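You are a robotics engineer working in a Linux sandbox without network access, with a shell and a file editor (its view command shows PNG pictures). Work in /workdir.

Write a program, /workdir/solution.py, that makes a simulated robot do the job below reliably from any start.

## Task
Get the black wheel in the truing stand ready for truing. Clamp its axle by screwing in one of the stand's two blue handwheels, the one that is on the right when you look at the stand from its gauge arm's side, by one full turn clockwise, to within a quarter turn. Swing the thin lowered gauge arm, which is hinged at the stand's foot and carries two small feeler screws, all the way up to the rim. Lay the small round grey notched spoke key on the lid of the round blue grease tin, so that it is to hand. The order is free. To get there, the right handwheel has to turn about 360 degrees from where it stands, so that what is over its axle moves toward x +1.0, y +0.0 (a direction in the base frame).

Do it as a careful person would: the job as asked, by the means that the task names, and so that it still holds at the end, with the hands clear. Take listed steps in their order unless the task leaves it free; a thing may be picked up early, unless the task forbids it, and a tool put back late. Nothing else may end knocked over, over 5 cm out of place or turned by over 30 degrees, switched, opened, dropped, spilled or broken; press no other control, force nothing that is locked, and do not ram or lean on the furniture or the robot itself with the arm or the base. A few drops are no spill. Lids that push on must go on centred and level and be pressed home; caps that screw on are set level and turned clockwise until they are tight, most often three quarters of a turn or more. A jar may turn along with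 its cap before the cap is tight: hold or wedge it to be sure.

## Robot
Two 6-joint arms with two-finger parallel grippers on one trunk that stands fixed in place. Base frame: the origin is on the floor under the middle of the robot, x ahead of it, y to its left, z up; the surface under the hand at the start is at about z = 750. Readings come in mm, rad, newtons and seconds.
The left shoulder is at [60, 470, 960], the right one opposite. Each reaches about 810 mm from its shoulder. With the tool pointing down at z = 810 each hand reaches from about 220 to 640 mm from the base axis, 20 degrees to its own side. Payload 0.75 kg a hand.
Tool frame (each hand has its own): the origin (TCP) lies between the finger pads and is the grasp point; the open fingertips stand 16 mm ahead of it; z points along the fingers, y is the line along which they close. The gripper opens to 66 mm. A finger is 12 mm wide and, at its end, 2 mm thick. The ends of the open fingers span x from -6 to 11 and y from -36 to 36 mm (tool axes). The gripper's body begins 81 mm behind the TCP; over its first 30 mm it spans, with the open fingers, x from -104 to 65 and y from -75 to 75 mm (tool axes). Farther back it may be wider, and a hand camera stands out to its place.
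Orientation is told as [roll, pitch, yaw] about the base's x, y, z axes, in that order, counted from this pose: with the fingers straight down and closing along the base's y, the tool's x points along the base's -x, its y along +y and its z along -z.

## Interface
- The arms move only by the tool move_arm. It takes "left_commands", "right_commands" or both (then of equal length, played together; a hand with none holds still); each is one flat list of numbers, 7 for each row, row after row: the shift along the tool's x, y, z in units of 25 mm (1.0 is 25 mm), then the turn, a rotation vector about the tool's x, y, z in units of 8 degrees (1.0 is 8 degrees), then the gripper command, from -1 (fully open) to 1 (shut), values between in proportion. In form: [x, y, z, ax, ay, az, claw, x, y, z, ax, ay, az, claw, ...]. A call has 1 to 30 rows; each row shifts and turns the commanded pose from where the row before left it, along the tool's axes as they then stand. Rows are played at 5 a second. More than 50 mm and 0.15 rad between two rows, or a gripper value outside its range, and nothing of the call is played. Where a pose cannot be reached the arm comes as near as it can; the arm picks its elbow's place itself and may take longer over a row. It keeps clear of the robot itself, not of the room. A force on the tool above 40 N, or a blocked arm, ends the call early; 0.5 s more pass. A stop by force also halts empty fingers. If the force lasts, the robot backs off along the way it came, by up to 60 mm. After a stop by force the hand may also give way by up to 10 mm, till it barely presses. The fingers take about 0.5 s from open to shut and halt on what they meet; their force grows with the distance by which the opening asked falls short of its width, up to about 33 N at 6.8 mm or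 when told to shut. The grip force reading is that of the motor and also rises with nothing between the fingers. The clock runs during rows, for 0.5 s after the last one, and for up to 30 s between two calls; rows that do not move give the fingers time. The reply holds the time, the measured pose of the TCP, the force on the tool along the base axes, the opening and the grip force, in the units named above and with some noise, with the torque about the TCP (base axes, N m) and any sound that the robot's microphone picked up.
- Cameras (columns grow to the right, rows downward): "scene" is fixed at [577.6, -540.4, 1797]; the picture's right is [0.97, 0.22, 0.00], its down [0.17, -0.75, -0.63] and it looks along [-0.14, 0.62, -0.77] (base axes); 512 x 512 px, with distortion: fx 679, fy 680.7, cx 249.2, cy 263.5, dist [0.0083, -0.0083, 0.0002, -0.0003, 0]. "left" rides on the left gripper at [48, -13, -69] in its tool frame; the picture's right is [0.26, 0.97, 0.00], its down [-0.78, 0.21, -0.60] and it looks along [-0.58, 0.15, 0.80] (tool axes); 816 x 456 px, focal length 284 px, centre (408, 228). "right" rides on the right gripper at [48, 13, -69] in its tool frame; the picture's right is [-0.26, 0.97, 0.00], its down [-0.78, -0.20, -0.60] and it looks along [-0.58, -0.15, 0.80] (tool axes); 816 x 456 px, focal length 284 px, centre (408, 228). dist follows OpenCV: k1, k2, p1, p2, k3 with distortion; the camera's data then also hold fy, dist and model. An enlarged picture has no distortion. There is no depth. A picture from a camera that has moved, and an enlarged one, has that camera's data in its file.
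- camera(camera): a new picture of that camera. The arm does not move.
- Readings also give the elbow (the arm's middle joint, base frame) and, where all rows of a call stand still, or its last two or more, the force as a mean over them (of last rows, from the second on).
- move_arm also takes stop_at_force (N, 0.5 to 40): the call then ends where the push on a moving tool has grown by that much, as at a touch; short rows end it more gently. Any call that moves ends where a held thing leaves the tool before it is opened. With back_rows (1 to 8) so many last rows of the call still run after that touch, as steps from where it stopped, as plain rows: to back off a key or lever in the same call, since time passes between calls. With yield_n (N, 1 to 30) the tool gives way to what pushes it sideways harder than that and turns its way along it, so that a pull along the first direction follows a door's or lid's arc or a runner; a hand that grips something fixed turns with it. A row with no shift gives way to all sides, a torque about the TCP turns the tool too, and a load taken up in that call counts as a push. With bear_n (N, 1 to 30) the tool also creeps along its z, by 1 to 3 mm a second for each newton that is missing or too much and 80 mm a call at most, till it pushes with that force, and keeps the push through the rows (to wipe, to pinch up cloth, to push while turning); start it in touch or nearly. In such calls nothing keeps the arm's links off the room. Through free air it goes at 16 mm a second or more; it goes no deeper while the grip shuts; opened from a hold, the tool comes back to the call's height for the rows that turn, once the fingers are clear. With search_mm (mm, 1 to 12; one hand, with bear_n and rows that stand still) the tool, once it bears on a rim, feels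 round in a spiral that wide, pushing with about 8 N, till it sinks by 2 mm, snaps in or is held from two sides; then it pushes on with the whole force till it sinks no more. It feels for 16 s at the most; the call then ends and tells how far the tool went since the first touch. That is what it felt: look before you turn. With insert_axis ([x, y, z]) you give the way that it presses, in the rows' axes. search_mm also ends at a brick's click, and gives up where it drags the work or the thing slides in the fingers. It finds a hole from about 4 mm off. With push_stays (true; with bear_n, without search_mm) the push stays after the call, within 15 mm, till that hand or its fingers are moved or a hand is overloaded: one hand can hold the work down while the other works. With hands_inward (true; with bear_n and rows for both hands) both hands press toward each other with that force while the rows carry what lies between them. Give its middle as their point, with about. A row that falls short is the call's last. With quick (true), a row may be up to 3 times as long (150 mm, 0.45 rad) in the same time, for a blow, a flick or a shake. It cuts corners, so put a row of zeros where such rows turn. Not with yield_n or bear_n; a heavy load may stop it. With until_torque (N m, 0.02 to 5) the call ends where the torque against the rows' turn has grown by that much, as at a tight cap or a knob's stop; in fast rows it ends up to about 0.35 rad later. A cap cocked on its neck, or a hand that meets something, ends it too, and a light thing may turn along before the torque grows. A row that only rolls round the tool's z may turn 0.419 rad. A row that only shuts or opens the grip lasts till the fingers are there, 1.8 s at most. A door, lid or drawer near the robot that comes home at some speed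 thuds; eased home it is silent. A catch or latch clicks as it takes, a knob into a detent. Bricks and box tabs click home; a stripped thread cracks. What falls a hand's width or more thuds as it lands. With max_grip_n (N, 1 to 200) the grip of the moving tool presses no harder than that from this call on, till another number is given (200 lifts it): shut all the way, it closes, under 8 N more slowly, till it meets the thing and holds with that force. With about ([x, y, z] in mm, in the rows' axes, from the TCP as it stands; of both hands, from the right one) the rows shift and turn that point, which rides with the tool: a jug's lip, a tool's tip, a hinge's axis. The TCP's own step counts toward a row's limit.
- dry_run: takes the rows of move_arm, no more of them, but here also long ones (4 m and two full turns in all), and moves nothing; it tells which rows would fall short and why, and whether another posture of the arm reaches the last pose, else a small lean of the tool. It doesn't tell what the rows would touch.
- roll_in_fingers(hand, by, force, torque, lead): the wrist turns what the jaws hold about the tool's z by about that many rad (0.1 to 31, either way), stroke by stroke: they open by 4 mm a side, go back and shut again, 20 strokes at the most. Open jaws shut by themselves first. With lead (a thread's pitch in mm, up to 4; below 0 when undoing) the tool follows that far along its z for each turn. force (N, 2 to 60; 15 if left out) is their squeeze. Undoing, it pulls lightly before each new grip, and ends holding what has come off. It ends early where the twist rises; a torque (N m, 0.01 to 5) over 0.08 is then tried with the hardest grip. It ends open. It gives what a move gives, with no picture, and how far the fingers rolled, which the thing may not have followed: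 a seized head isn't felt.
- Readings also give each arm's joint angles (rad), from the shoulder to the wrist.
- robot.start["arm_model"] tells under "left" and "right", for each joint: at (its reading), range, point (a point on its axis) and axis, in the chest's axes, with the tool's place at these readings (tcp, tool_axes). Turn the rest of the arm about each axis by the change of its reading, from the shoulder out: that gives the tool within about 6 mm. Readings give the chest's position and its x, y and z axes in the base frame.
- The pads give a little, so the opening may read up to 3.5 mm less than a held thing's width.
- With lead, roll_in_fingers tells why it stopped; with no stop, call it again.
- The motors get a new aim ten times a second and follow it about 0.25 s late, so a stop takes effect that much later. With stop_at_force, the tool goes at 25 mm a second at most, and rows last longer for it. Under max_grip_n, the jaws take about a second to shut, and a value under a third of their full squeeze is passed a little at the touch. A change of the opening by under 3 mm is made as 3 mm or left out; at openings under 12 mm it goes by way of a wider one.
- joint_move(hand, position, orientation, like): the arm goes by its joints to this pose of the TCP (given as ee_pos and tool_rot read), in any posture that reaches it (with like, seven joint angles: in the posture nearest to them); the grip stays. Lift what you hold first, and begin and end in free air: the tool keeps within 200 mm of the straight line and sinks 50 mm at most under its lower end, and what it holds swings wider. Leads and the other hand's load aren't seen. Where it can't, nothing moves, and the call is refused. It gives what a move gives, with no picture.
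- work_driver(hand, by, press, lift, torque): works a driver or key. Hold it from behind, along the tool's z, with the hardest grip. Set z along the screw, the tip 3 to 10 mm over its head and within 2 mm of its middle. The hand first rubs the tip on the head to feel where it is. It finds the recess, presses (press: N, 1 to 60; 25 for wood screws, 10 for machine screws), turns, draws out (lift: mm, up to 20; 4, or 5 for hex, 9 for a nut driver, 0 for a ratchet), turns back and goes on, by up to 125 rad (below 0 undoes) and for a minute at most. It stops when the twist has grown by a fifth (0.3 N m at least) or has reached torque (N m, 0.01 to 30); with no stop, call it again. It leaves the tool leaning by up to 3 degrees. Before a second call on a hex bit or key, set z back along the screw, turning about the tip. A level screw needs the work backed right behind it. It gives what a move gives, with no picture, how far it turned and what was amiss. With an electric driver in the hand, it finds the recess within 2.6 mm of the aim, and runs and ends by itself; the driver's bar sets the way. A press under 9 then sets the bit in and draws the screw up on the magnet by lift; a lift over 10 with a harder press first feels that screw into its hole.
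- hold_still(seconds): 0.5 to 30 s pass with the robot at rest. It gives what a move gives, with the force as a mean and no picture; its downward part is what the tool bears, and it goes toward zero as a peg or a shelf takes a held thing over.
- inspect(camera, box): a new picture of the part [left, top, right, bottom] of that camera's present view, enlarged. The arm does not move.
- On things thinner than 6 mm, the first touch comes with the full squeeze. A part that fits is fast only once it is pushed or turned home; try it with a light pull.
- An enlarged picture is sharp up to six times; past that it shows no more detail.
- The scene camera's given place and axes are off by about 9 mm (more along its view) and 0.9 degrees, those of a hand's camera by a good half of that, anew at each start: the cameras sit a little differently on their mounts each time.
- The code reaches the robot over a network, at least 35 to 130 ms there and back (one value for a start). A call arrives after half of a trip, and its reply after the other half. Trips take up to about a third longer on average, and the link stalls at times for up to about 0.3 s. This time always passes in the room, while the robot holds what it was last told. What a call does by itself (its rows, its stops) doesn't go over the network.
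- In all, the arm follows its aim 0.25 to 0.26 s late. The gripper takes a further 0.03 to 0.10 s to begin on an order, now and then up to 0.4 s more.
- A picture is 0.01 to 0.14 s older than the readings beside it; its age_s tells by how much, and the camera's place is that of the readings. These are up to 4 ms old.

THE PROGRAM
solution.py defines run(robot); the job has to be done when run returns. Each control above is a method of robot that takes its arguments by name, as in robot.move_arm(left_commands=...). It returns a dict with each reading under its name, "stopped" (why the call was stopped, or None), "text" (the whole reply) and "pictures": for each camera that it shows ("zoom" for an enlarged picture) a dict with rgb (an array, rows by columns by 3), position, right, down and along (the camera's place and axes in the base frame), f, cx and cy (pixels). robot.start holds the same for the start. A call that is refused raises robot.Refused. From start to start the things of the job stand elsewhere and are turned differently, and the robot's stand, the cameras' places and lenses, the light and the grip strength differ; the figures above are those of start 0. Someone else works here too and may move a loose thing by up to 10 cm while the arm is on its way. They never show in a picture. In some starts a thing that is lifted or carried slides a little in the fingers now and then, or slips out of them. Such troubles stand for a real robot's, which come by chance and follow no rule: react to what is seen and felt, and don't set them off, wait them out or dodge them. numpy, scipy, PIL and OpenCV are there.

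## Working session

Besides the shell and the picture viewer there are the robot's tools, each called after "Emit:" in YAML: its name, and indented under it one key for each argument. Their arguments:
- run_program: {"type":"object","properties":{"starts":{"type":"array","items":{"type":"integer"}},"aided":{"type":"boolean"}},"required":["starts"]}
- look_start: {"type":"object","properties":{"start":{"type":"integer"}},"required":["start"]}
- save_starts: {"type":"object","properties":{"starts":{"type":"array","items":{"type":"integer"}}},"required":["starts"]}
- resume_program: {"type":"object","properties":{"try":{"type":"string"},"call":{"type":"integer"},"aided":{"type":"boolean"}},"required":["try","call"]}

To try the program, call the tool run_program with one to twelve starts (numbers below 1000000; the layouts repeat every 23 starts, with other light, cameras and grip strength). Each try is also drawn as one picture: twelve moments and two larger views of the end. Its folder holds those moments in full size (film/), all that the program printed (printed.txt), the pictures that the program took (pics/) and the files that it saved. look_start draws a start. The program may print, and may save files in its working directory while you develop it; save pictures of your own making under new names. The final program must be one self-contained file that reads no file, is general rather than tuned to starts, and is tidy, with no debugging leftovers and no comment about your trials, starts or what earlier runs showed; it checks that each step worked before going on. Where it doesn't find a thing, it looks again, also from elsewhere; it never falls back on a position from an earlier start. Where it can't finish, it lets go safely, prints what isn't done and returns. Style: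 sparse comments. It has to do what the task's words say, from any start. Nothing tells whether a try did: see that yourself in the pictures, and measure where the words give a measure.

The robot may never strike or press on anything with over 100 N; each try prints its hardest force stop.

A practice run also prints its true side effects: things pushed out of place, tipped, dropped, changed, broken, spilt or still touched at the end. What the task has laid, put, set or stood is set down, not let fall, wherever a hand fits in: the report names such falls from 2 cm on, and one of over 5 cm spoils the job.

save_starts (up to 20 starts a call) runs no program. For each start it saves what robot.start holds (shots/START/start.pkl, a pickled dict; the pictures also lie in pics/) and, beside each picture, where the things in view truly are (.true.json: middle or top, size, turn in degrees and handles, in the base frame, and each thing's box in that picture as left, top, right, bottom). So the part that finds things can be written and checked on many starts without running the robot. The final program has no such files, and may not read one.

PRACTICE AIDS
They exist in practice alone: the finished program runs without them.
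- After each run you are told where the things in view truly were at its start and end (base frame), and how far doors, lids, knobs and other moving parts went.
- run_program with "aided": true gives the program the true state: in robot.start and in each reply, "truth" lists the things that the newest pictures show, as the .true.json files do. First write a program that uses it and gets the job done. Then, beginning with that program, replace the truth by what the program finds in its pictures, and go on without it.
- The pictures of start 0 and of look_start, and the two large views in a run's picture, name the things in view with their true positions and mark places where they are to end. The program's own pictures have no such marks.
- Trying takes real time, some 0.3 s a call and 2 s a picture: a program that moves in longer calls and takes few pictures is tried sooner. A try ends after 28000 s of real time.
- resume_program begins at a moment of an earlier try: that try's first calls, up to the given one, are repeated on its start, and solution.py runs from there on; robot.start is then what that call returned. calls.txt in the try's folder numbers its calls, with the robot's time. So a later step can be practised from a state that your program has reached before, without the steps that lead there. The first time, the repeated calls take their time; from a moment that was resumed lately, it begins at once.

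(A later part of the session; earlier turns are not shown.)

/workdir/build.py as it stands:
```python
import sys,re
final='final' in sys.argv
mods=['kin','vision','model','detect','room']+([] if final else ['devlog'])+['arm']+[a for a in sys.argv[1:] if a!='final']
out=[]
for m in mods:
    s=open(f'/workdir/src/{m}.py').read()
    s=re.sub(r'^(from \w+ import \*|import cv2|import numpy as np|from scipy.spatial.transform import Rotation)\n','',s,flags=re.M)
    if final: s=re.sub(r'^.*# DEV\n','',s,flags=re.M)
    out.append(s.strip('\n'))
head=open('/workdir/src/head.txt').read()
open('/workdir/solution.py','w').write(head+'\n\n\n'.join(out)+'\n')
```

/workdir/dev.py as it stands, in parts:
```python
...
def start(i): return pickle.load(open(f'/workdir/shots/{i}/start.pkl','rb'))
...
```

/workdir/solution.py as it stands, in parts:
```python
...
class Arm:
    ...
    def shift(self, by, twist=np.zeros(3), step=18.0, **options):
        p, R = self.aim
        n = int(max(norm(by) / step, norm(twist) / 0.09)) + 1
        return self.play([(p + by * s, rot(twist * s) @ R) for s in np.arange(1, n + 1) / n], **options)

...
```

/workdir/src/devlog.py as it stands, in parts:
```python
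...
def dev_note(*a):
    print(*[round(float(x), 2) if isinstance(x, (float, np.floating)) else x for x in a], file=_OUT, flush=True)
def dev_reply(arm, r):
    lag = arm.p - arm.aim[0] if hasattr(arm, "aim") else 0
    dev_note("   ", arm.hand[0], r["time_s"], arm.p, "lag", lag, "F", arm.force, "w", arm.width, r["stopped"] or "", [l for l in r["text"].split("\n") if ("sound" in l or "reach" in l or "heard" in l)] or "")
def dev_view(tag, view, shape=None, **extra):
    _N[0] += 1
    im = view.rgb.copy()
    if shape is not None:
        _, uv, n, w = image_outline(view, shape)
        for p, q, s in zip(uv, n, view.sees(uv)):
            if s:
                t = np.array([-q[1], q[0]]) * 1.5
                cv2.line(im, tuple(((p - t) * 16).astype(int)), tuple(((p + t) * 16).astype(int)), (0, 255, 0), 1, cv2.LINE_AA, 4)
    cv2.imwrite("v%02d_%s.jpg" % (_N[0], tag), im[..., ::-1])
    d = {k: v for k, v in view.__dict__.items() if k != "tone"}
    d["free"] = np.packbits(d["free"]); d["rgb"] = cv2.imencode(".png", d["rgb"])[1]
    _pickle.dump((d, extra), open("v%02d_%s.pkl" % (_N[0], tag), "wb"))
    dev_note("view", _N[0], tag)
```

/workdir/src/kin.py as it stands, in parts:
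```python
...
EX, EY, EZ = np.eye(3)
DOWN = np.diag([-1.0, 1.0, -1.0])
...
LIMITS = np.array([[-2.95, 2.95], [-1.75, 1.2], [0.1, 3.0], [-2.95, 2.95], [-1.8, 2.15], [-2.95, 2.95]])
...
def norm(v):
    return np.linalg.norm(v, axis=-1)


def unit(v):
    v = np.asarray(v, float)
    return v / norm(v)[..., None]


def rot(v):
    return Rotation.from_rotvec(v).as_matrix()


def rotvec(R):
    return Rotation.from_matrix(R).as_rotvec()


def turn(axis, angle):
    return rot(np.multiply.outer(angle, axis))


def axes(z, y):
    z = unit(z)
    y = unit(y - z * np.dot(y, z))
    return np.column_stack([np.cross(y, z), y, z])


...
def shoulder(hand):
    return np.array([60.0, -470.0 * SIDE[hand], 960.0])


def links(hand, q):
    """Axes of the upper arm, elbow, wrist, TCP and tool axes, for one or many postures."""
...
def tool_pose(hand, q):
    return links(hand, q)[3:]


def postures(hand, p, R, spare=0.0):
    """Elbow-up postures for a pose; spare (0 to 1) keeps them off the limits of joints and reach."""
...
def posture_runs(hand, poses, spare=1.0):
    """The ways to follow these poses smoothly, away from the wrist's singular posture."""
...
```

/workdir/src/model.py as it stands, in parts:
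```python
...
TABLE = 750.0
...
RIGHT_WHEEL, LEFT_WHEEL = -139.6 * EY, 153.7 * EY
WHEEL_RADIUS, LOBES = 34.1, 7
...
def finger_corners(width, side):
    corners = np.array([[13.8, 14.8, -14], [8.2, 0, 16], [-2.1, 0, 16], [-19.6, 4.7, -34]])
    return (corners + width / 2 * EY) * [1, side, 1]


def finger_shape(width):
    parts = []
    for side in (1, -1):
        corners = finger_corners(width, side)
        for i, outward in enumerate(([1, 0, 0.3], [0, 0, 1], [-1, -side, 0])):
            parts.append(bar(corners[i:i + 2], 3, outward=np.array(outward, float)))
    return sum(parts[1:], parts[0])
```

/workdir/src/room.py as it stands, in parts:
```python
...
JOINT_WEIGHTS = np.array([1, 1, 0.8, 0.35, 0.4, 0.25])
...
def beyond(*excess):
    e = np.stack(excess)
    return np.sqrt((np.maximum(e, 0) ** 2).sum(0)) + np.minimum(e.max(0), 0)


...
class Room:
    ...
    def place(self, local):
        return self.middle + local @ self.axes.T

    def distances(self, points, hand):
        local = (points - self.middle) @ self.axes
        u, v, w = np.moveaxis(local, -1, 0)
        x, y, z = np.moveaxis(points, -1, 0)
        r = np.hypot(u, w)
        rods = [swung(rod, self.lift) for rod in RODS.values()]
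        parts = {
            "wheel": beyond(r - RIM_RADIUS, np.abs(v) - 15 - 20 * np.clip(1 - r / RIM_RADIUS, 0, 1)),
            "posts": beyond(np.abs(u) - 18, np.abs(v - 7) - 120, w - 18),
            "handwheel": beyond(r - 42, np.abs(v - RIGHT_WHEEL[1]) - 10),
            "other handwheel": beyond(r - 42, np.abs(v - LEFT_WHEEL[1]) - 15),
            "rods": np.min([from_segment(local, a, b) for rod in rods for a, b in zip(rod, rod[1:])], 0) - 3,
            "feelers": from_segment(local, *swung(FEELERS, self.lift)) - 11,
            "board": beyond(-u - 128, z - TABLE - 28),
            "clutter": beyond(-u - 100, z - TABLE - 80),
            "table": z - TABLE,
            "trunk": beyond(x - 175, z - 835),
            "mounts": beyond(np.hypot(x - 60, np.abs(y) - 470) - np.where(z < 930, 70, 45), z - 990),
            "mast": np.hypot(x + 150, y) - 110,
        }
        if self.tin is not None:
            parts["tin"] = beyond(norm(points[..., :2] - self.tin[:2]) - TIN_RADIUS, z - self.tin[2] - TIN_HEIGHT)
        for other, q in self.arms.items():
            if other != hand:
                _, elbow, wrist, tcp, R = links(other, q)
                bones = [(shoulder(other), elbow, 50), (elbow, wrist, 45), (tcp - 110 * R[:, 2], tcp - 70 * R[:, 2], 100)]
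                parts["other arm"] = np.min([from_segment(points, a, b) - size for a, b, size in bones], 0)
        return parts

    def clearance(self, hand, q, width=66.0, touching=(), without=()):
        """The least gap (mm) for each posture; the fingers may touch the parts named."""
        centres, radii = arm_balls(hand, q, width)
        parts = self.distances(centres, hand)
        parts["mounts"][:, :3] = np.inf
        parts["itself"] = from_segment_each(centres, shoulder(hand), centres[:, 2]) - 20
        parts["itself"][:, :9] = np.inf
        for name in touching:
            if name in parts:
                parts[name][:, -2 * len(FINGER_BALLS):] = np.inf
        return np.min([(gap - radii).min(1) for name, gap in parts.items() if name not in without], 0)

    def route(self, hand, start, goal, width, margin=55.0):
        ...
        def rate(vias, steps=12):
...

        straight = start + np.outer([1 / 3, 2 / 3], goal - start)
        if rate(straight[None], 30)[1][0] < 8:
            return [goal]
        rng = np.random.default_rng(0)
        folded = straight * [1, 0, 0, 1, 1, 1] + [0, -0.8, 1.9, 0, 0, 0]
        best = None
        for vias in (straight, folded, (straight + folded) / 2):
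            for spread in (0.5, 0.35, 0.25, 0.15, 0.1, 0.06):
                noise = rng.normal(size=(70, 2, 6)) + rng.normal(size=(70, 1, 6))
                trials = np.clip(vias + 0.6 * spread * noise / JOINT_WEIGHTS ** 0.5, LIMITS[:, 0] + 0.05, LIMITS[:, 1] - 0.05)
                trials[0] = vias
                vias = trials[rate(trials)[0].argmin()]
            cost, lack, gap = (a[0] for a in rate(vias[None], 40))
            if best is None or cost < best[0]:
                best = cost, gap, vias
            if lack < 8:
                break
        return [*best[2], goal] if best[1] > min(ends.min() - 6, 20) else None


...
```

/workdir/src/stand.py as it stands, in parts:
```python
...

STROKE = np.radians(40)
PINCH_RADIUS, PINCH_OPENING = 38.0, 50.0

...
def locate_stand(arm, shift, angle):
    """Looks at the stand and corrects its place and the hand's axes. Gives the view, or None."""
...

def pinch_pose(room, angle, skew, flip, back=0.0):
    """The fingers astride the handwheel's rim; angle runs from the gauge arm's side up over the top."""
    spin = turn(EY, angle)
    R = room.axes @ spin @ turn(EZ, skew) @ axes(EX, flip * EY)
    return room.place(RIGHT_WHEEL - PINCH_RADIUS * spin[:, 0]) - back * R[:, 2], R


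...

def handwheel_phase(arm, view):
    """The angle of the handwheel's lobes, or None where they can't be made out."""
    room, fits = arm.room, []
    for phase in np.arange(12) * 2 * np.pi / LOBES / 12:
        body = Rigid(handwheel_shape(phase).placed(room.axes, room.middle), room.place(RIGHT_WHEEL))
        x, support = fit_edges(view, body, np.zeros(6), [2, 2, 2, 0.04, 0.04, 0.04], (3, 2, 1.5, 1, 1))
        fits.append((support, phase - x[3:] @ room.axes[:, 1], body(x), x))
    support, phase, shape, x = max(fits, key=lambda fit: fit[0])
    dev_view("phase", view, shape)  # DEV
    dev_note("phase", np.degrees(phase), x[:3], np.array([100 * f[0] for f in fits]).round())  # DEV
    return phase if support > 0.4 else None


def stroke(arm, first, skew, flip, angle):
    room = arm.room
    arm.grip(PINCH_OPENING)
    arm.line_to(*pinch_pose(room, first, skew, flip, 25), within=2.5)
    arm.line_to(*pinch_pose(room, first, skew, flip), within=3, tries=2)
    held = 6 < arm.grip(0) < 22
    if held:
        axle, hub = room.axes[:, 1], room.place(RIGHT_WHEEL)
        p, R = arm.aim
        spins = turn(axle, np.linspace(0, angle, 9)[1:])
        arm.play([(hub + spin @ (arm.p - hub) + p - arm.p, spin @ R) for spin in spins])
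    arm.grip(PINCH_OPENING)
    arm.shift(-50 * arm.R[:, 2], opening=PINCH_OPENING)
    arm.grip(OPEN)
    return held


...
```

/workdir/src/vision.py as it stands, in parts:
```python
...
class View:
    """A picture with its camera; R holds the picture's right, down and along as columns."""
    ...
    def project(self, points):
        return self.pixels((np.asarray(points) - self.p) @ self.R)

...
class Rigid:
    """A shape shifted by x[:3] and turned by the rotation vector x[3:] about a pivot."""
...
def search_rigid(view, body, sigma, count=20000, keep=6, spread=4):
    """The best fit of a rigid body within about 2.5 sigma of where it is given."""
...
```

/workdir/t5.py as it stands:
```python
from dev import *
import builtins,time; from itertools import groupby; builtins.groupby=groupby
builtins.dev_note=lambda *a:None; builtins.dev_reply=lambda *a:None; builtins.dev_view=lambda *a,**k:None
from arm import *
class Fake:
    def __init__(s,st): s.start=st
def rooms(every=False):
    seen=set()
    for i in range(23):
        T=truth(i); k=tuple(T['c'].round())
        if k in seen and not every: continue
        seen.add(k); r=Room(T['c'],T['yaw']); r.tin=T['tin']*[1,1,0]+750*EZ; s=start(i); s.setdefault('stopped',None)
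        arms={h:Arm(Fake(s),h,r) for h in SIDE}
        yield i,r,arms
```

View /workdir/pics/m.png

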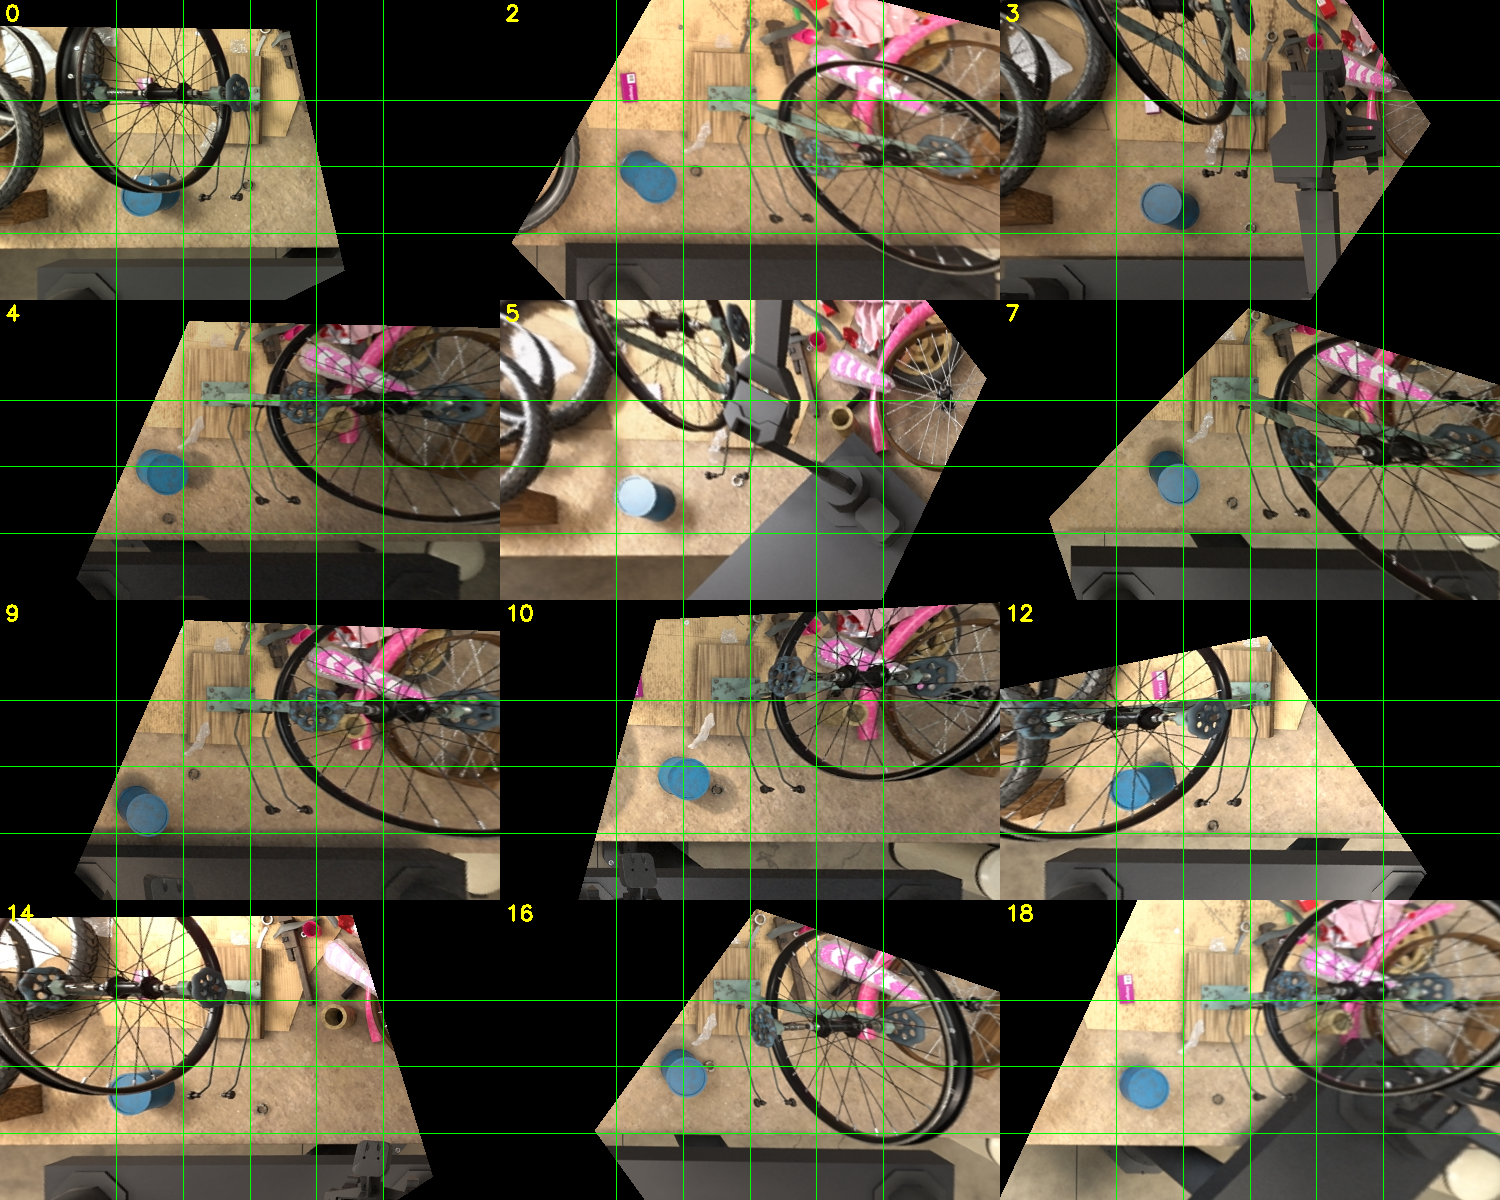

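```bash
cd /workdir && cat > src/arm.py <<'E'
from room import *
from detect import *

OPEN = 66.0


class Trouble(Exception):
    pass


def trail(hand, q, side):
    """How far each joint is off its command, by sag and friction, while it moves to this side."""
    band = np.array([0.003, 0.002 + 4.5e-5 * norm((links(hand, q)[2] - shoulder(hand))[:2]), 0.007, 0.002, 0.003, 0.002])
    return np.array([0, band[1] - 0.005, -0.003, 0, 0, 0]) - side * band


def in_steps(hand, a, b, length, angle):
    """Postures after a, up to b, between which the tool moves and turns by no more than given."""
    p, R = tool_pose(hand, np.linspace(a, b, 9))
    turns = norm(rotvec(R[1:] @ R[:-1].transpose(0, 2, 1)))
    steps = max(8 * norm(np.diff(p, axis=0)).max() / length, 8 * turns.max() / angle, np.abs(b - a).max() / 0.2)
    return list(np.linspace(a, b, int(steps) + 2)[1:])


class Arm:
    """One arm. Poses are given with their true axes; tilt holds how these differ from the read ones."""

    def __init__(self, robot, hand, room):
        self.robot, self.hand, self.room = robot, hand, room
        self.take(robot.start)
        self.home = self.aim = self.q
        self.aim_known = False
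        self.opening = OPEN
        self.tilt = np.eye(3)
        self.mount, self.calibrated = np.zeros(6), False
        lens = self.tool_view(robot.start["pictures"][hand])
        self.lens = lens.p, lens.R

    def take(self, reply):
        def value(name):
            return np.array(reply[f"{self.hand}_{name}"], float)

        self.p, self.width, self.force = value("ee_pos"), float(value("width")), value("wrist_force")
        self.read_axes = Rotation.from_euler("xyz", value("tool_rot")).as_matrix() @ DOWN
        self.q = np.delete(value("joint angles"), 2)
        self.room.arms[self.hand] = self.q
        self.stopped = reply["stopped"] or ("out of reach" if "out of reach" in reply["text"] else None)
        if self.stopped:
            self.aim, self.aim_known = self.q, False
        dev_reply(self, reply)  # DEV

    @property
    def R(self):
        return self.tilt @ self.read_axes

    def commands(self, path):
        """The commands under which the soft joints follow a path."""
        lag, anchor = self.q - self.aim, self.q
        side = np.where(lag > trail(self.hand, self.q, 0), -1, 1)
        extra = lag - trail(self.hand, self.q, side)
        out = []
        for q in path:
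            moving = np.abs(q - anchor) > 0.002
            now = np.where(moving, np.sign(q - anchor), side)
            kept = (now == side) * side * np.minimum(side * extra, 0.003) * np.exp(-np.abs(q - anchor) / 0.1)
            side, extra, anchor = now, np.where(moving, kept, extra), np.where(moving, q, anchor)
            out.append(q - trail(self.hand, q, side) - extra)
        return out

    def rows(self, commands, **options):
        steps = [q for a, b in zip([self.aim] + commands, commands) for q in in_steps(self.hand, a, b, 46, 0.14)]
        for first in range(0, len(steps), 30):
            p, R = tool_pose(self.hand, [self.aim] + steps[first:first + 30])
            shifts = np.einsum("nji,nj->ni", R[:-1], np.diff(p, axis=0)) / 25
            turns = rotvec(R[:-1].transpose(0, 2, 1) @ R[1:]) / np.radians(8)
            rows = np.column_stack([shifts, turns, np.full(len(shifts), 1 - 2 * self.opening / OPEN)])
            self.aim = steps[first:first + 30][-1]
            self.take(self.robot.move_arm(**{f"{self.hand}_commands": rows.ravel().round(6).tolist()}, **options))
            if self.stopped:
                return

    def joint_move(self, q, halvings=3):
        p, R = tool_pose(self.hand, q)
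        try:
            reply = self.robot.joint_move(hand=self.hand, position=p.tolist(), like=np.insert(q, 2, 0).tolist(),
                                          orientation=Rotation.from_matrix(R @ DOWN).as_euler("xyz").tolist())
        except self.robot.Refused:
            dev_note("refused", self.q, q)  # DEV
            if not halvings:
                raise
            self.joint_move((self.aim + q) / 2, halvings - 1)
            return self.joint_move(q, halvings - 1)
        self.aim, self.aim_known = q, True
        self.take(reply)

    def check(self):
        if self.stopped:
            raise Trouble(f"the {self.hand} arm was stopped: {self.stopped}")

    def travel(self, goal, step=30.0):
        """Goes a clear way to a posture: by rows, but by its joints where the wrist is nearly straight."""
        route = self.room.route(self.hand, self.q, goal, self.width)
        if route is None:
            raise Trouble(f"no clear way for the {self.hand} arm")
        if np.abs(goal - self.q).max() > 1.2:
            self.tilt = np.eye(3)
        dev_note("route", len(route), self.room.clearance(self.hand, [self.q] + route, self.width))  # DEV
        path = self.commands([q for a, b in zip([self.q] + route, route) for q in in_steps(self.hand, a, b, step, 0.12)])
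        bend = np.abs([q[4] for q in [self.q] + path])
        by_joints = np.minimum(bend[1:], bend[:-1]) < 0.22
        by_joints[0] |= not self.aim_known
        for straight, part in groupby(zip(by_joints, path), key=lambda item: item[0]):
            part = [q for _, q in part]
            if straight:
                for q in part[::-5][::-1]:
                    self.joint_move(q)
                    self.check()
            else:
                self.rows(part)
                self.check()
        dev_note("  arrived", (self.q - goal) * 1000, self.p - tool_pose(self.hand, goal)[0])  # DEV

    def posture(self, p, R, like):
        options = postures(self.hand, p, self.tilt.T @ R)
        if not options:
            raise Trouble(f"a pose is out of the {self.hand} arm's reach")
        return min(options, key=lambda q: norm(q - like))

    def trace(self, poses, **options):
        """Goes through poses that lie close together, a row each."""
        path = [self.q]
        for pose in poses:
            path.append(self.posture(*pose, path[-1]))
            if np.abs(path[-1] - path[-2]).max() > 1.0:
                raise Trouble(f"the {self.hand} wrist cannot follow")
        self.rows(self.commands(path[1:]), **options)
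        dev_note("      off", self.p - poses[-1][0], np.degrees(rotvec(self.R @ poses[-1][1].T)))  # DEV

    def line(self, p, R=None, step=18.0, **options):
        twist = np.zeros(3) if R is None else rotvec(R @ self.R.T)
        n = int(max(norm(p - self.p) / step, norm(twist) / 0.09)) + 1
        self.trace([(self.p + (p - self.p) * s, rot(twist * s) @ self.R) for s in np.arange(1, n + 1) / n], **options)

    def line_to(self, p, R=None, within=3.0, step=18.0, tries=3):
        """A straight move, repeated till the readings agree with it."""
        R = self.R if R is None else R
        for _ in range(tries):
            if norm(p - self.p) < within and norm(rotvec(R @ self.R.T)) < 0.03:
                break
            self.line(p, R, step)
            self.check()

    def grip(self, opening, **options):
        self.opening = opening
        self.rows([self.aim] * 2, **options)
        return self.width

    def tool_view(self, picture):
        """The hand's picture with its camera in tool axes, corrected for its mount."""
        view = View(picture)
        view.p, view.R = self.read_axes.T @ (view.p - self.p), self.read_axes.T @ view.R
        if not self.calibrated and self.width > 60:
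            fingers = Rigid(finger_shape(self.width), view.p)
            x, support = search_rigid(view, fingers, [6, 6, 8, 0.005, 0.005, 0.005], count=8000, keep=3, spread=5)
            dev_note("mount", x[:3], support)  # DEV
            self.mount, self.calibrated = x, support > 0.8
        view.p, view.R = view.p - self.mount[:3], rot(self.mount[3:]).T @ view.R
        covered = np.zeros((view.h, view.w), np.uint8)
        for side in (1, -1):
            a, t1, t2, b = view.project(finger_corners(self.width, side))
            a, b = t1 + 3000 * unit(a - t1), t2 + 3000 * unit(b - t2)
            cv2.fillPoly(covered, [np.array([a, t1, t2, b, a + b - t1]).astype(np.int32)], 1)
        size = 2 * int(view.f[0] / 70) + 1
        view.free = cv2.dilate(covered, np.ones((size, size))) == 0
        return view

    def look(self, box=None):
        if box is None:
            picture = self.robot.camera(camera=self.hand)["pictures"][self.hand]
        else:
            picture = self.robot.inspect(camera=self.hand, box=box)["pictures"]["zoom"]
        view = self.tool_view(picture)
        view.p, view.R = self.p + self.R @ view.p, self.R @ view.R
        return view

    def accept(self, view, x):
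        """Takes a fit about the TCP as a correction of the hand's axes; gives the thing's shift."""
        back = rot(x[3:6]).T
        self.tilt = back @ self.tilt
        view.p, view.R = self.p + back @ (view.p - self.p), back @ view.R
        return x[:3]

    def viewpoints(self, target, eyes, like=None, enough=70.0):
        """Clear postures that aim the camera at a target from one of the (cost, place) eyes, the best first."""
        like = self.q if like is None else like
        options = []
        for cost, eye in eyes:
            for R in axes(target - eye, np.cross(target - eye, [0.1, 1, 0.2])) @ turn(EZ, np.arange(24) * np.pi / 12):
                R = R @ self.lens[1].T
                options += [(cost, q) for q in postures(self.hand, eye - R @ self.lens[0], R, 0.5) if abs(q[4]) > 0.35]
        if not options:
            return []
        cost, q = (np.array(a) for a in zip(*options))
        gap = self.room.clearance(self.hand, q)
        score = np.minimum(gap, enough) - cost - 30 * norm((q - like) * JOINT_WEIGHTS)
        return [q[i] for i in np.argsort(-score) if gap[i] > 0.6 * enough]
E
python3 - <<'E'
s=open('/workdir/src/devlog.py').read()
old=s[s.index("def dev_reply"):s.index("def dev_view")]
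new='''_T = {}
def dev_reply(arm, r):
    lag = (arm.q - arm.aim) * 1000 if hasattr(arm, "aim") else 0
    dev_note("   ", arm.hand[0], r["time_s"], arm.p, "lag", np.round(lag), "F", arm.force.round(), "w", arm.width, r["stopped"] or "", [l for l in r["text"].split("\\n") if ("sound" in l or "reach" in l or "heard" in l)] or "")
    for t in r.get("truth") or []:
        if t["name"] in ("right handwheel", "gauge arm", "round spoke key", "blue grease tin"):
            v = t.get("now", t["centre"])
            if _T.get(t["name"]) != v:
                _T[t["name"]] = v
                dev_note("TRUE", t["name"], v)
'''
open('/workdir/src/devlog.py','w').write(s.replace(old,new))
s=open('/workdir/src/room.py').read()
s=s.replace('''            "clutter": beyond(-u - 100, z - TABLE - 80),
''','''            "clutter": beyond(-u - 100, z - TABLE - 80),
            "clutter right": beyond(-u - 230, v + 240, z - TABLE - 150),
            "clutter left": beyond(-u - 400, 560 - v, z - TABLE - 150),
''')
s=s.replace(", touching=(), without=()):",", touching=()):").replace("for name, gap in parts.items() if name not in without]","for gap in parts.values()]")
old=s[s.index("            for spread in (0.5, 0.35"):s.index("            cost, lack, gap =")]
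new='''            for spread in (0.4, 0.3, 0.2, 0.15, 0.1, 0.07, 0.05, 0.03):
                noise = (rng.normal(size=(70, 2, 6)) + rng.normal(size=(70, 1, 6))) * spread / JOINT_WEIGHTS ** 0.5
                noise[50:] = (straight - vias) * rng.uniform(0, 0.8, (20, 2, 1))
                trials = np.clip(vias + 0.6 * noise, LIMITS[:, 0] + 0.05, LIMITS[:, 1] - 0.05)
                trials[0] = vias
                vias = trials[rate(trials)[0].argmin()]
'''
s=s.replace(old,new)
open('/workdir/src/room.py','w').write(s)
s=open('/workdir/src/stand.py').read()
s=s.replace('''STROKE = np.radians(40)
PINCH_RADIUS, PINCH_OPENING = 38.0, 50.0''','''STROKE, HAND_SHARE = np.radians(74), 0.4
PINCH_POINT, PINCH_OPENING = np.array([2.0, 0, 3]), 42.0''')
s=s[:s.index("def pinch_pose")]+'''def pinch_pose(room, grasp, along, back=0.0):
    """The fingers astride the handwheel's rim, so far (-0.5 to 0.5) along a stroke.

    The stroke's middle angle runs from the gauge arm's side up over the top. The rim pivots in the pinch.
    """
    middle, skew, flip = grasp
    R = room.axes @ turn(EY, middle + along * STROKE * HAND_SHARE) @ turn(EZ, skew) @ axes(EX, flip * EY)
    rim = room.place(RIGHT_WHEEL - WHEEL_RADIUS * turn(EY, middle + along * STROKE)[:, 0])
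    return rim - R @ (PINCH_POINT + back * EZ), R


def plan_stroke(room):
    plans = []
    for grasp in product(np.radians(np.arange(-20, 111, 5)), np.radians([0, 6, 12]), (1, -1)):
        stations = [(-0.5, 65), (-0.5, 30), (-0.5, 0), (-0.25, 0), (0, 0), (0.25, 0), (0.5, 0), (0.5, 30), (0.5, 65)]
        for run in posture_runs("right", [pinch_pose(room, grasp, *station) for station in stations]):
            gap = room.clearance("right", run, PINCH_OPENING, touching=("handwheel", "posts")).min()
            ease = 15 * min(np.abs(run[:, 4]).min(), 0.7) + 25 * min(run[:, 2].min(), 1.0)
            if gap > 20:
                plans.append((min(gap, 42) + ease - 60 * grasp[1] - 2 * norm(run[0, 3:]), grasp, run[0]))
    if not plans:
        raise Trouble("the handwheel is out of reach")
    return max(plans, key=lambda plan: plan[0])[1:]


def handwheel_viewpoints(arm, like):
    """Postures near the given one from which the hand's camera sees the handwheel's outer face."""
    hub = arm.room.place(RIGHT_WHEEL)
    eyes = [(-0.6 * skew, hub - 200 * arm.room.axes @ turn(EY, np.radians(angle)) @ turn(EZ, np.radians(skew)) @ EX)
            for angle in range(-80, 121, 20) for skew in (42, 52, 62)]
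    return arm.viewpoints(hub, eyes, like)


'''+s[s.index("def handwheel_phase"):s.index("def stroke(")]+'''def pinch_angle(arm):
    u, _, w = (arm.p + arm.R @ PINCH_POINT - arm.room.place(RIGHT_WHEEL)) @ arm.room.axes
    return np.arctan2(w, -u)


def stroke(arm, grasp, angle):
    """Pinches the handwheel's rim and turns it by about the angle. Gives how far the pinch went round."""
    room = arm.room
    arm.opening = PINCH_OPENING
    arm.line_to(*pinch_pose(room, grasp, -0.5, 25), within=3)
    arm.line_to(*pinch_pose(room, grasp, -0.5), within=3.5, tries=2)
    moved = 0.0
    if 8 < arm.grip(0) < 18:
        before, off = pinch_angle(arm), arm.p - pinch_pose(room, grasp, -0.5)[0]
        poses = [pinch_pose(room, grasp, along) for along in np.linspace(0, angle / STROKE, 9)[1:] - 0.5]
        arm.trace([(p + off, R) for p, R in poses])
        moved = pinch_angle(arm) - before
    arm.grip(PINCH_OPENING)
    arm.line(arm.p - 60 * arm.R[:, 2])
    arm.opening = OPEN
    return moved


def turn_handwheel(arm):
    room = arm.room
    grasp, ready = plan_stroke(room)
    dev_note("stroke plan", np.degrees(grasp[:2]), grasp[2], ready)  # DEV
    viewpoint = handwheel_viewpoints(arm, ready)[0]
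    arm.travel(viewpoint)
    view = locate_stand(arm, 13, 0.05)
    phase, turned = handwheel_phase(arm, view), 0.0
    period = 2 * np.pi / LOBES
    for _ in range(8):
        if turned > 2 * np.pi - 0.2:
            break
        arm.travel(arm.posture(*pinch_pose(room, grasp, -0.5, 65), ready))
        locate_stand(arm, 5, 0.025)
        moved = stroke(arm, grasp, min(STROKE, 2 * np.pi - turned))
        arm.travel(viewpoint)
        new = handwheel_phase(arm, locate_stand(arm, 5, 0.025))
        turned += moved + (phase - new - moved + period / 2) % period - period / 2
        phase = new
        dev_note("turned", np.degrees(turned), "moved", np.degrees(moved))  # DEV
'''
open('/workdir/src/stand.py','w').write(s)
s=open('/workdir/src/head.txt').read().replace("import groupby","import groupby, product")
open('/workdir/src/head.txt','w').write(s)
E
sed -i 's/from itertools import groupby; builtins.groupby=groupby/import itertools; builtins.groupby=itertools.groupby; builtins.product=itertools.product/' t5.py
cat > t6.py <<'E'
from t5 import *
from stand import *
for i,r,A in rooms():
    t=time.time()
    g,q=plan_stroke(r); vp=handwheel_viewpoints(A['right'],q)
    t1=time.time()
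    qe=A['right'].posture(*pinch_pose(r,g,.5,60),q)
    rt=r.route('right',r.arms['right'],vp[0],66); r2=r.route('right',vp[0],q,66); r3=r.route('right',qe,vp[0],66)
    L=lambda a,rt: rt and sum(len(in_steps('right',x,y,30,.12)) for x,y in zip([a]+rt,rt))
    print(i,np.degrees(g[:2]),g[2],q,vp[0],r.clearance('right',[q,qe,vp[0]]),L(r.arms['right'],rt),L(vp[0],r2),L(qe,r3),round(t1-t,1),round(time.time()-t1,1))
E
python3 t6.py;  python3 build.py stand main
```

```text
0 [0. 0.] 1 [ 0.83  0.58  1.6   0.9  -1.18 -0.67] [ 0.38  0.33  1.89 -0.1  -0.81 -1.61] [44.41 42.73 81.12] 23 19 28 0.3 1.2
1 [-5.  0.] 1 [ 0.97  0.67  1.53  0.94 -1.35 -0.71] [ 0.55  0.31  1.95  0.13 -0.85 -1.8 ] [44.41 42.73 72.6 ] 25 27 27 0.3 1.1
3 [-10.   0.] 1 [ 0.64  0.56  1.86  0.6  -1.41 -0.37] [ 0.13  0.3   1.98 -0.41 -0.91 -1.38] [44.41 42.73 70.09] 23 21 20 0.2 1.2
5 [75.  0.] 1 [ 0.08 -0.51  1.76 -0.36  1.51  0.83] [-0.43 -0.77  2.04 -0.01  1.27 -1.14] [44.41 42.73 70.14] 9 14 16 0.3 1.1
6 [-10.   0.] 1 [ 0.73  0.63  1.71  0.68 -1.39 -0.47] [ 0.22  0.28  2.01 -0.3  -0.9  -1.47] [44.41 42.73 69.55] 23 25 18 0.3 1.1
7 [-10.   0.] 1 [ 0.88  0.82  1.32  0.82 -1.32 -0.69] [ 0.5   0.42  1.76  0.07 -0.76 -1.75] [44.41 42.73 74.3 ] 24 22 27 0.2 1.1
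9 [-5.  0.] 1 [ 0.83  0.48  1.91  0.8  -1.39 -0.5 ] [ 0.29  0.2   2.13 -0.2  -0.93 -1.56] [44.41 42.73 72.9 ] 23 19 25 0.3 1.1
10 [-10.   0.] 1 [ 0.66  0.73  1.51  0.64 -1.28 -0.49] [ 0.21  0.43  1.77 -0.32 -0.93 -1.86] [44.41 42.73 82.69] 26 24 20 0.2 1.1
15 [70.  0.] 1 [-0.02 -0.46  1.78 -0.39  1.35  0.77] [-0.95 -0.29  1.75  0.55  1.58 -1.75] [44.41 42.73 81.55] 17 17 16 0.3 1.7
18 [70.  0.] 1 [ 0.3  -0.43  1.75 -0.51  1.48  1.06] [-0.42 -0.72  2.1   0.16  1.1  -1.25] [44.41 42.73 69.97] 9 17 16 0.4 1.1
```

Emit:
run_program:
  starts: [0,5]
  aided: true

```text
start 0: the program ran to its end; ended at 198 s after 109 calls; force stops 0; side effects: none; picture: runs/014_start0/film.png
truly, at the start (base frame, mm): right handwheel middle [656.0, -133.0, 1092.0], turned to -360.0 degrees (shut 2160.0, open -3240.0); gauge arm middle [512.0, 26.0, 856.0], turned to 30.2 degrees (shut 0.0, open 32.0); round spoke key middle [401.0, 35.0, 753.0], turned -174.0 degrees; blue grease tin middle [382.0, 310.0, 786.0], turned 16.0 degrees
truly, at the end (base frame, mm): right handwheel middle [667.0, -131.0, 1092.0], turned to -101.1 degrees (shut 2160.0, open -3240.0); gauge arm middle [518.0, 22.0, 852.0], turned to 32.0 degrees (shut 0.0, open 32.0); round spoke key middle [401.0, 35.0, 753.0], turned -174.0 degrees; blue grease tin middle [382.0, 310.0, 786.0], turned 16.0 degrees; right axle cup middle [665.0, -72.0, 1095.0], slid to -0.6 (shut 12.0, open -18.0); hub flanges middle [663.0, 7.0, 1098.0], turned to -0.3 degrees (shut 0.0, open 4.0); wheel hub middle [663.0, 7.0, 1098.0], turned to 0.4 degrees (shut 0.0, open 4.0); black bicycle wheel axle middle [663.0, 7.0, 1098.0], turned to 5.0 degrees (shut 0.0, open 360.0); black bicycle wheel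 middle [663.0, 7.0, 1098.0], turned 152.0 degrees; spoke nipple middle [481.0, 3.0, 1032.0], turned to -40.0 degrees (shut 720.0, open -900.0); spoke nipple middle [471.0, 5.0, 1074.0], turned to -220.0 degrees (shut 720.0, open -900.0); spoke nipple middle [471.0, 0.0, 1117.0], turned to -75.0 degrees (shut 720.0, open -900.0); spoke nipple middle [501.0, 9.0, 993.0], turned to -15.0 degrees (shut 720.0, open -900.0); spoke nipple middle [528.0, 8.0, 959.0], turned to -190.0 degrees (shut 720.0, open -900.0); spoke nipple middle [480.0, 1.0, 1159.0], turned to -20.0 degrees (shut 720.0, open -900.0); spoke nipple middle [498.0, -3.0, 1199.0], turned to -270.0 degrees (shut 720.0, open -900.0)
truly, parts that move: right handwheel turns from 2160 (shut) to -3240 (open) degrees: -360 at the start, -360 to -101.1 on the way, -101.1 at the end; gauge arm turns from 0 (shut) to 32 (open) degrees: 30.2 at the start, 30.2 to 32 on the way, 32 at the end; right axle cup slides from 12 (shut) to -18 (open) mm: -2 at the start, -2 to -0.6 on the way, -0.6 at the end; spare bronze wheel axle turns from 0 (shut) to 360 (open) degrees: 0.1 at the start, 0.1 to 0.1 on the way, 0.1 at the end; wheel hub turns from 0 (shut) to 4 (open) degrees: -0.2 at the start, -0.2 to -0.2 on the way, -0.2 at the end; hub flanges turns from 0 (shut) to 4 (open) degrees: -0.2 at the start, -0.2 to -0.2 on the way, -0.2 at the end; hub flanges turns from 0 (shut) to 4 (open) degrees: -0.3 at the start, -0.3 to -0.3 on the way, -0.3 at the end; wheel hub turns from 0 (shut) to 4 (open) degrees: 0.4 at the start, 0.4 to 0.4 on the way, 0.4 at the end

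start 5: the program crashed; ended at 29 s after 16 calls; force stops 0; side effects: none; picture: runs/014_start5/film.png
truly, at the start (base frame, mm): right handwheel middle [370.0, -558.0, 1092.0], turned to -360.0 degrees (shut 2160.0, open -3240.0); gauge arm middle [380.0, -343.0, 856.0], turned to 30.2 degrees (shut 0.0, open 32.0); round spoke key middle [374.0, -242.0, 753.0], turned 166.0 degrees; blue grease tin middle [511.0, -11.0, 786.0], turned -87.0 degrees; spare bronze wheel middle [56.0, -867.0, 825.0], turned -123.0 degrees; wheel hub middle [56.0, -867.0, 825.0], turned to -0.2 degrees (shut 0.0, open 4.0); spare bronze wheel axle middle [56.0, -867.0, 825.0], turned to 0.1 degrees (shut 0.0, open 360.0); hub flanges middle [56.0, -867.0, 825.0], turned to -0.2 degrees (shut 0.0, open 4.0); black bicycle wheel middle [469.0, -459.0, 1098.0], turned 44.0 degrees; hub flanges middle [469.0, -459.0, 1098.0], turned to -0.3 degrees (shut 0.0, open 4.0); black bicycle wheel axle middle [469.0, -459.0, 1098.0], turned to 0.8 degrees (shut 0.0, open 360.0); wheel hub middle [469.0, -459.0, 1098.0], turned to 0.4 degrees (shut 0.0, open 4.0)
truly, at the end (base frame, mm): right handwheel middle [379.0, -569.0, 1092.0], turned to -320.7 degrees (shut 2160.0, open -3240.0); gauge arm middle [378.0, -354.0, 855.0], turned to 30.6 degrees (shut 0.0, open 32.0); round spoke key middle [374.0, -242.0, 753.0], turned 166.0 degrees; blue grease tin middle [511.0, -11.0, 786.0], turned -87.0 degrees; right axle cup middle [419.0, -524.0, 1095.0], slid to -1.8 (shut 12.0, open -18.0); black bicycle wheel middle [472.0, -466.0, 1098.0], turned -34.0 degrees; hub flanges middle [472.0, -466.0, 1098.0], turned to -0.3 degrees (shut 0.0, open 4.0); black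 bicycle wheel axle middle [472.0, -466.0, 1098.0], turned to -15.9 degrees (shut 0.0, open 360.0); wheel hub middle [472.0, -466.0, 1098.0], turned to 0.4 degrees (shut 0.0, open 4.0); spoke nipple middle [334.0, -339.0, 1048.0], turned to -75.0 degrees (shut 720.0, open -900.0); spoke nipple middle [522.0, -525.0, 1275.0], turned to -200.0 degrees (shut 720.0, open -900.0); spoke nipple middle [553.0, -547.0, 1254.0], turned to -25.0 degrees (shut 720.0, open -900.0); left axle cup middle [525.0, -407.0, 1102.0], slid to 0.0 (shut 3.0, open -30.0); spoke nipple middle [575.0, -570.0, 1224.0], turned to -50.0 degrees (shut 720.0, open -900.0); spoke nipple middle [596.0, -583.0, 1189.0], turned to -205.0 degrees (shut 720.0, open -900.0); right feeler screw middle [253.0, -318.0, 908.0], turned to -0.0 degrees (shut 2160.0, open -1440.0)
truly, parts that move: right handwheel turns from 2160 (shut) to -3240 (open) degrees: -360 at the start, -360 to -320.7 on the way, -320.7 at the end; gauge arm turns from 0 (shut) to 32 (open) degrees: 30.2 at the start, 30.2 to 30.6 on the way, 30.6 at the end; wheel hub turns from 0 (shut) to 4 (open) degrees: -0.2 at the start, -0.2 to -0.2 on the way, -0.2 at the end; spare bronze wheel axle turns from 0 (shut) to 360 (open) degrees: 0.1 at the start, 0.1 to 0.1 on the way, 0.1 at the end; hub flanges turns from 0 (shut) to 4 (open) degrees: -0.2 at the start, -0.2 to -0.2 on the way, -0.2 at the end; hub flanges turns from 0 (shut) to 4 (open) degrees: -0.3 at the start, -0.3 to -0.3 on the way, -0.3 at the end; black bicycle wheel axle turns from 0 (shut) to 360 (open) degrees: 0.8 at the start, -15.9 to 0.8 on the way, -15.9 at the end; wheel hub turns from 0 (shut) to 4 (open) degrees: 0.4 at the start, 0.4 to 0.4 on the way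, 0.4 at the end
Traceback (most recent call last):
  File "solution.py", line 996, in run
    turn_handwheel(arms["right"])
    ~~~~~~~~~~~~~~^^^^^^^^^^^^^^^
  File "solution.py", line 987, in turn_handwheel
    turned += moved + (phase - new - moved + period / 2) % period - period / 2
                       ~~~~~~^~~~~
TypeError: unsupported operand type(s) for -: 'float' and 'NoneType'
```

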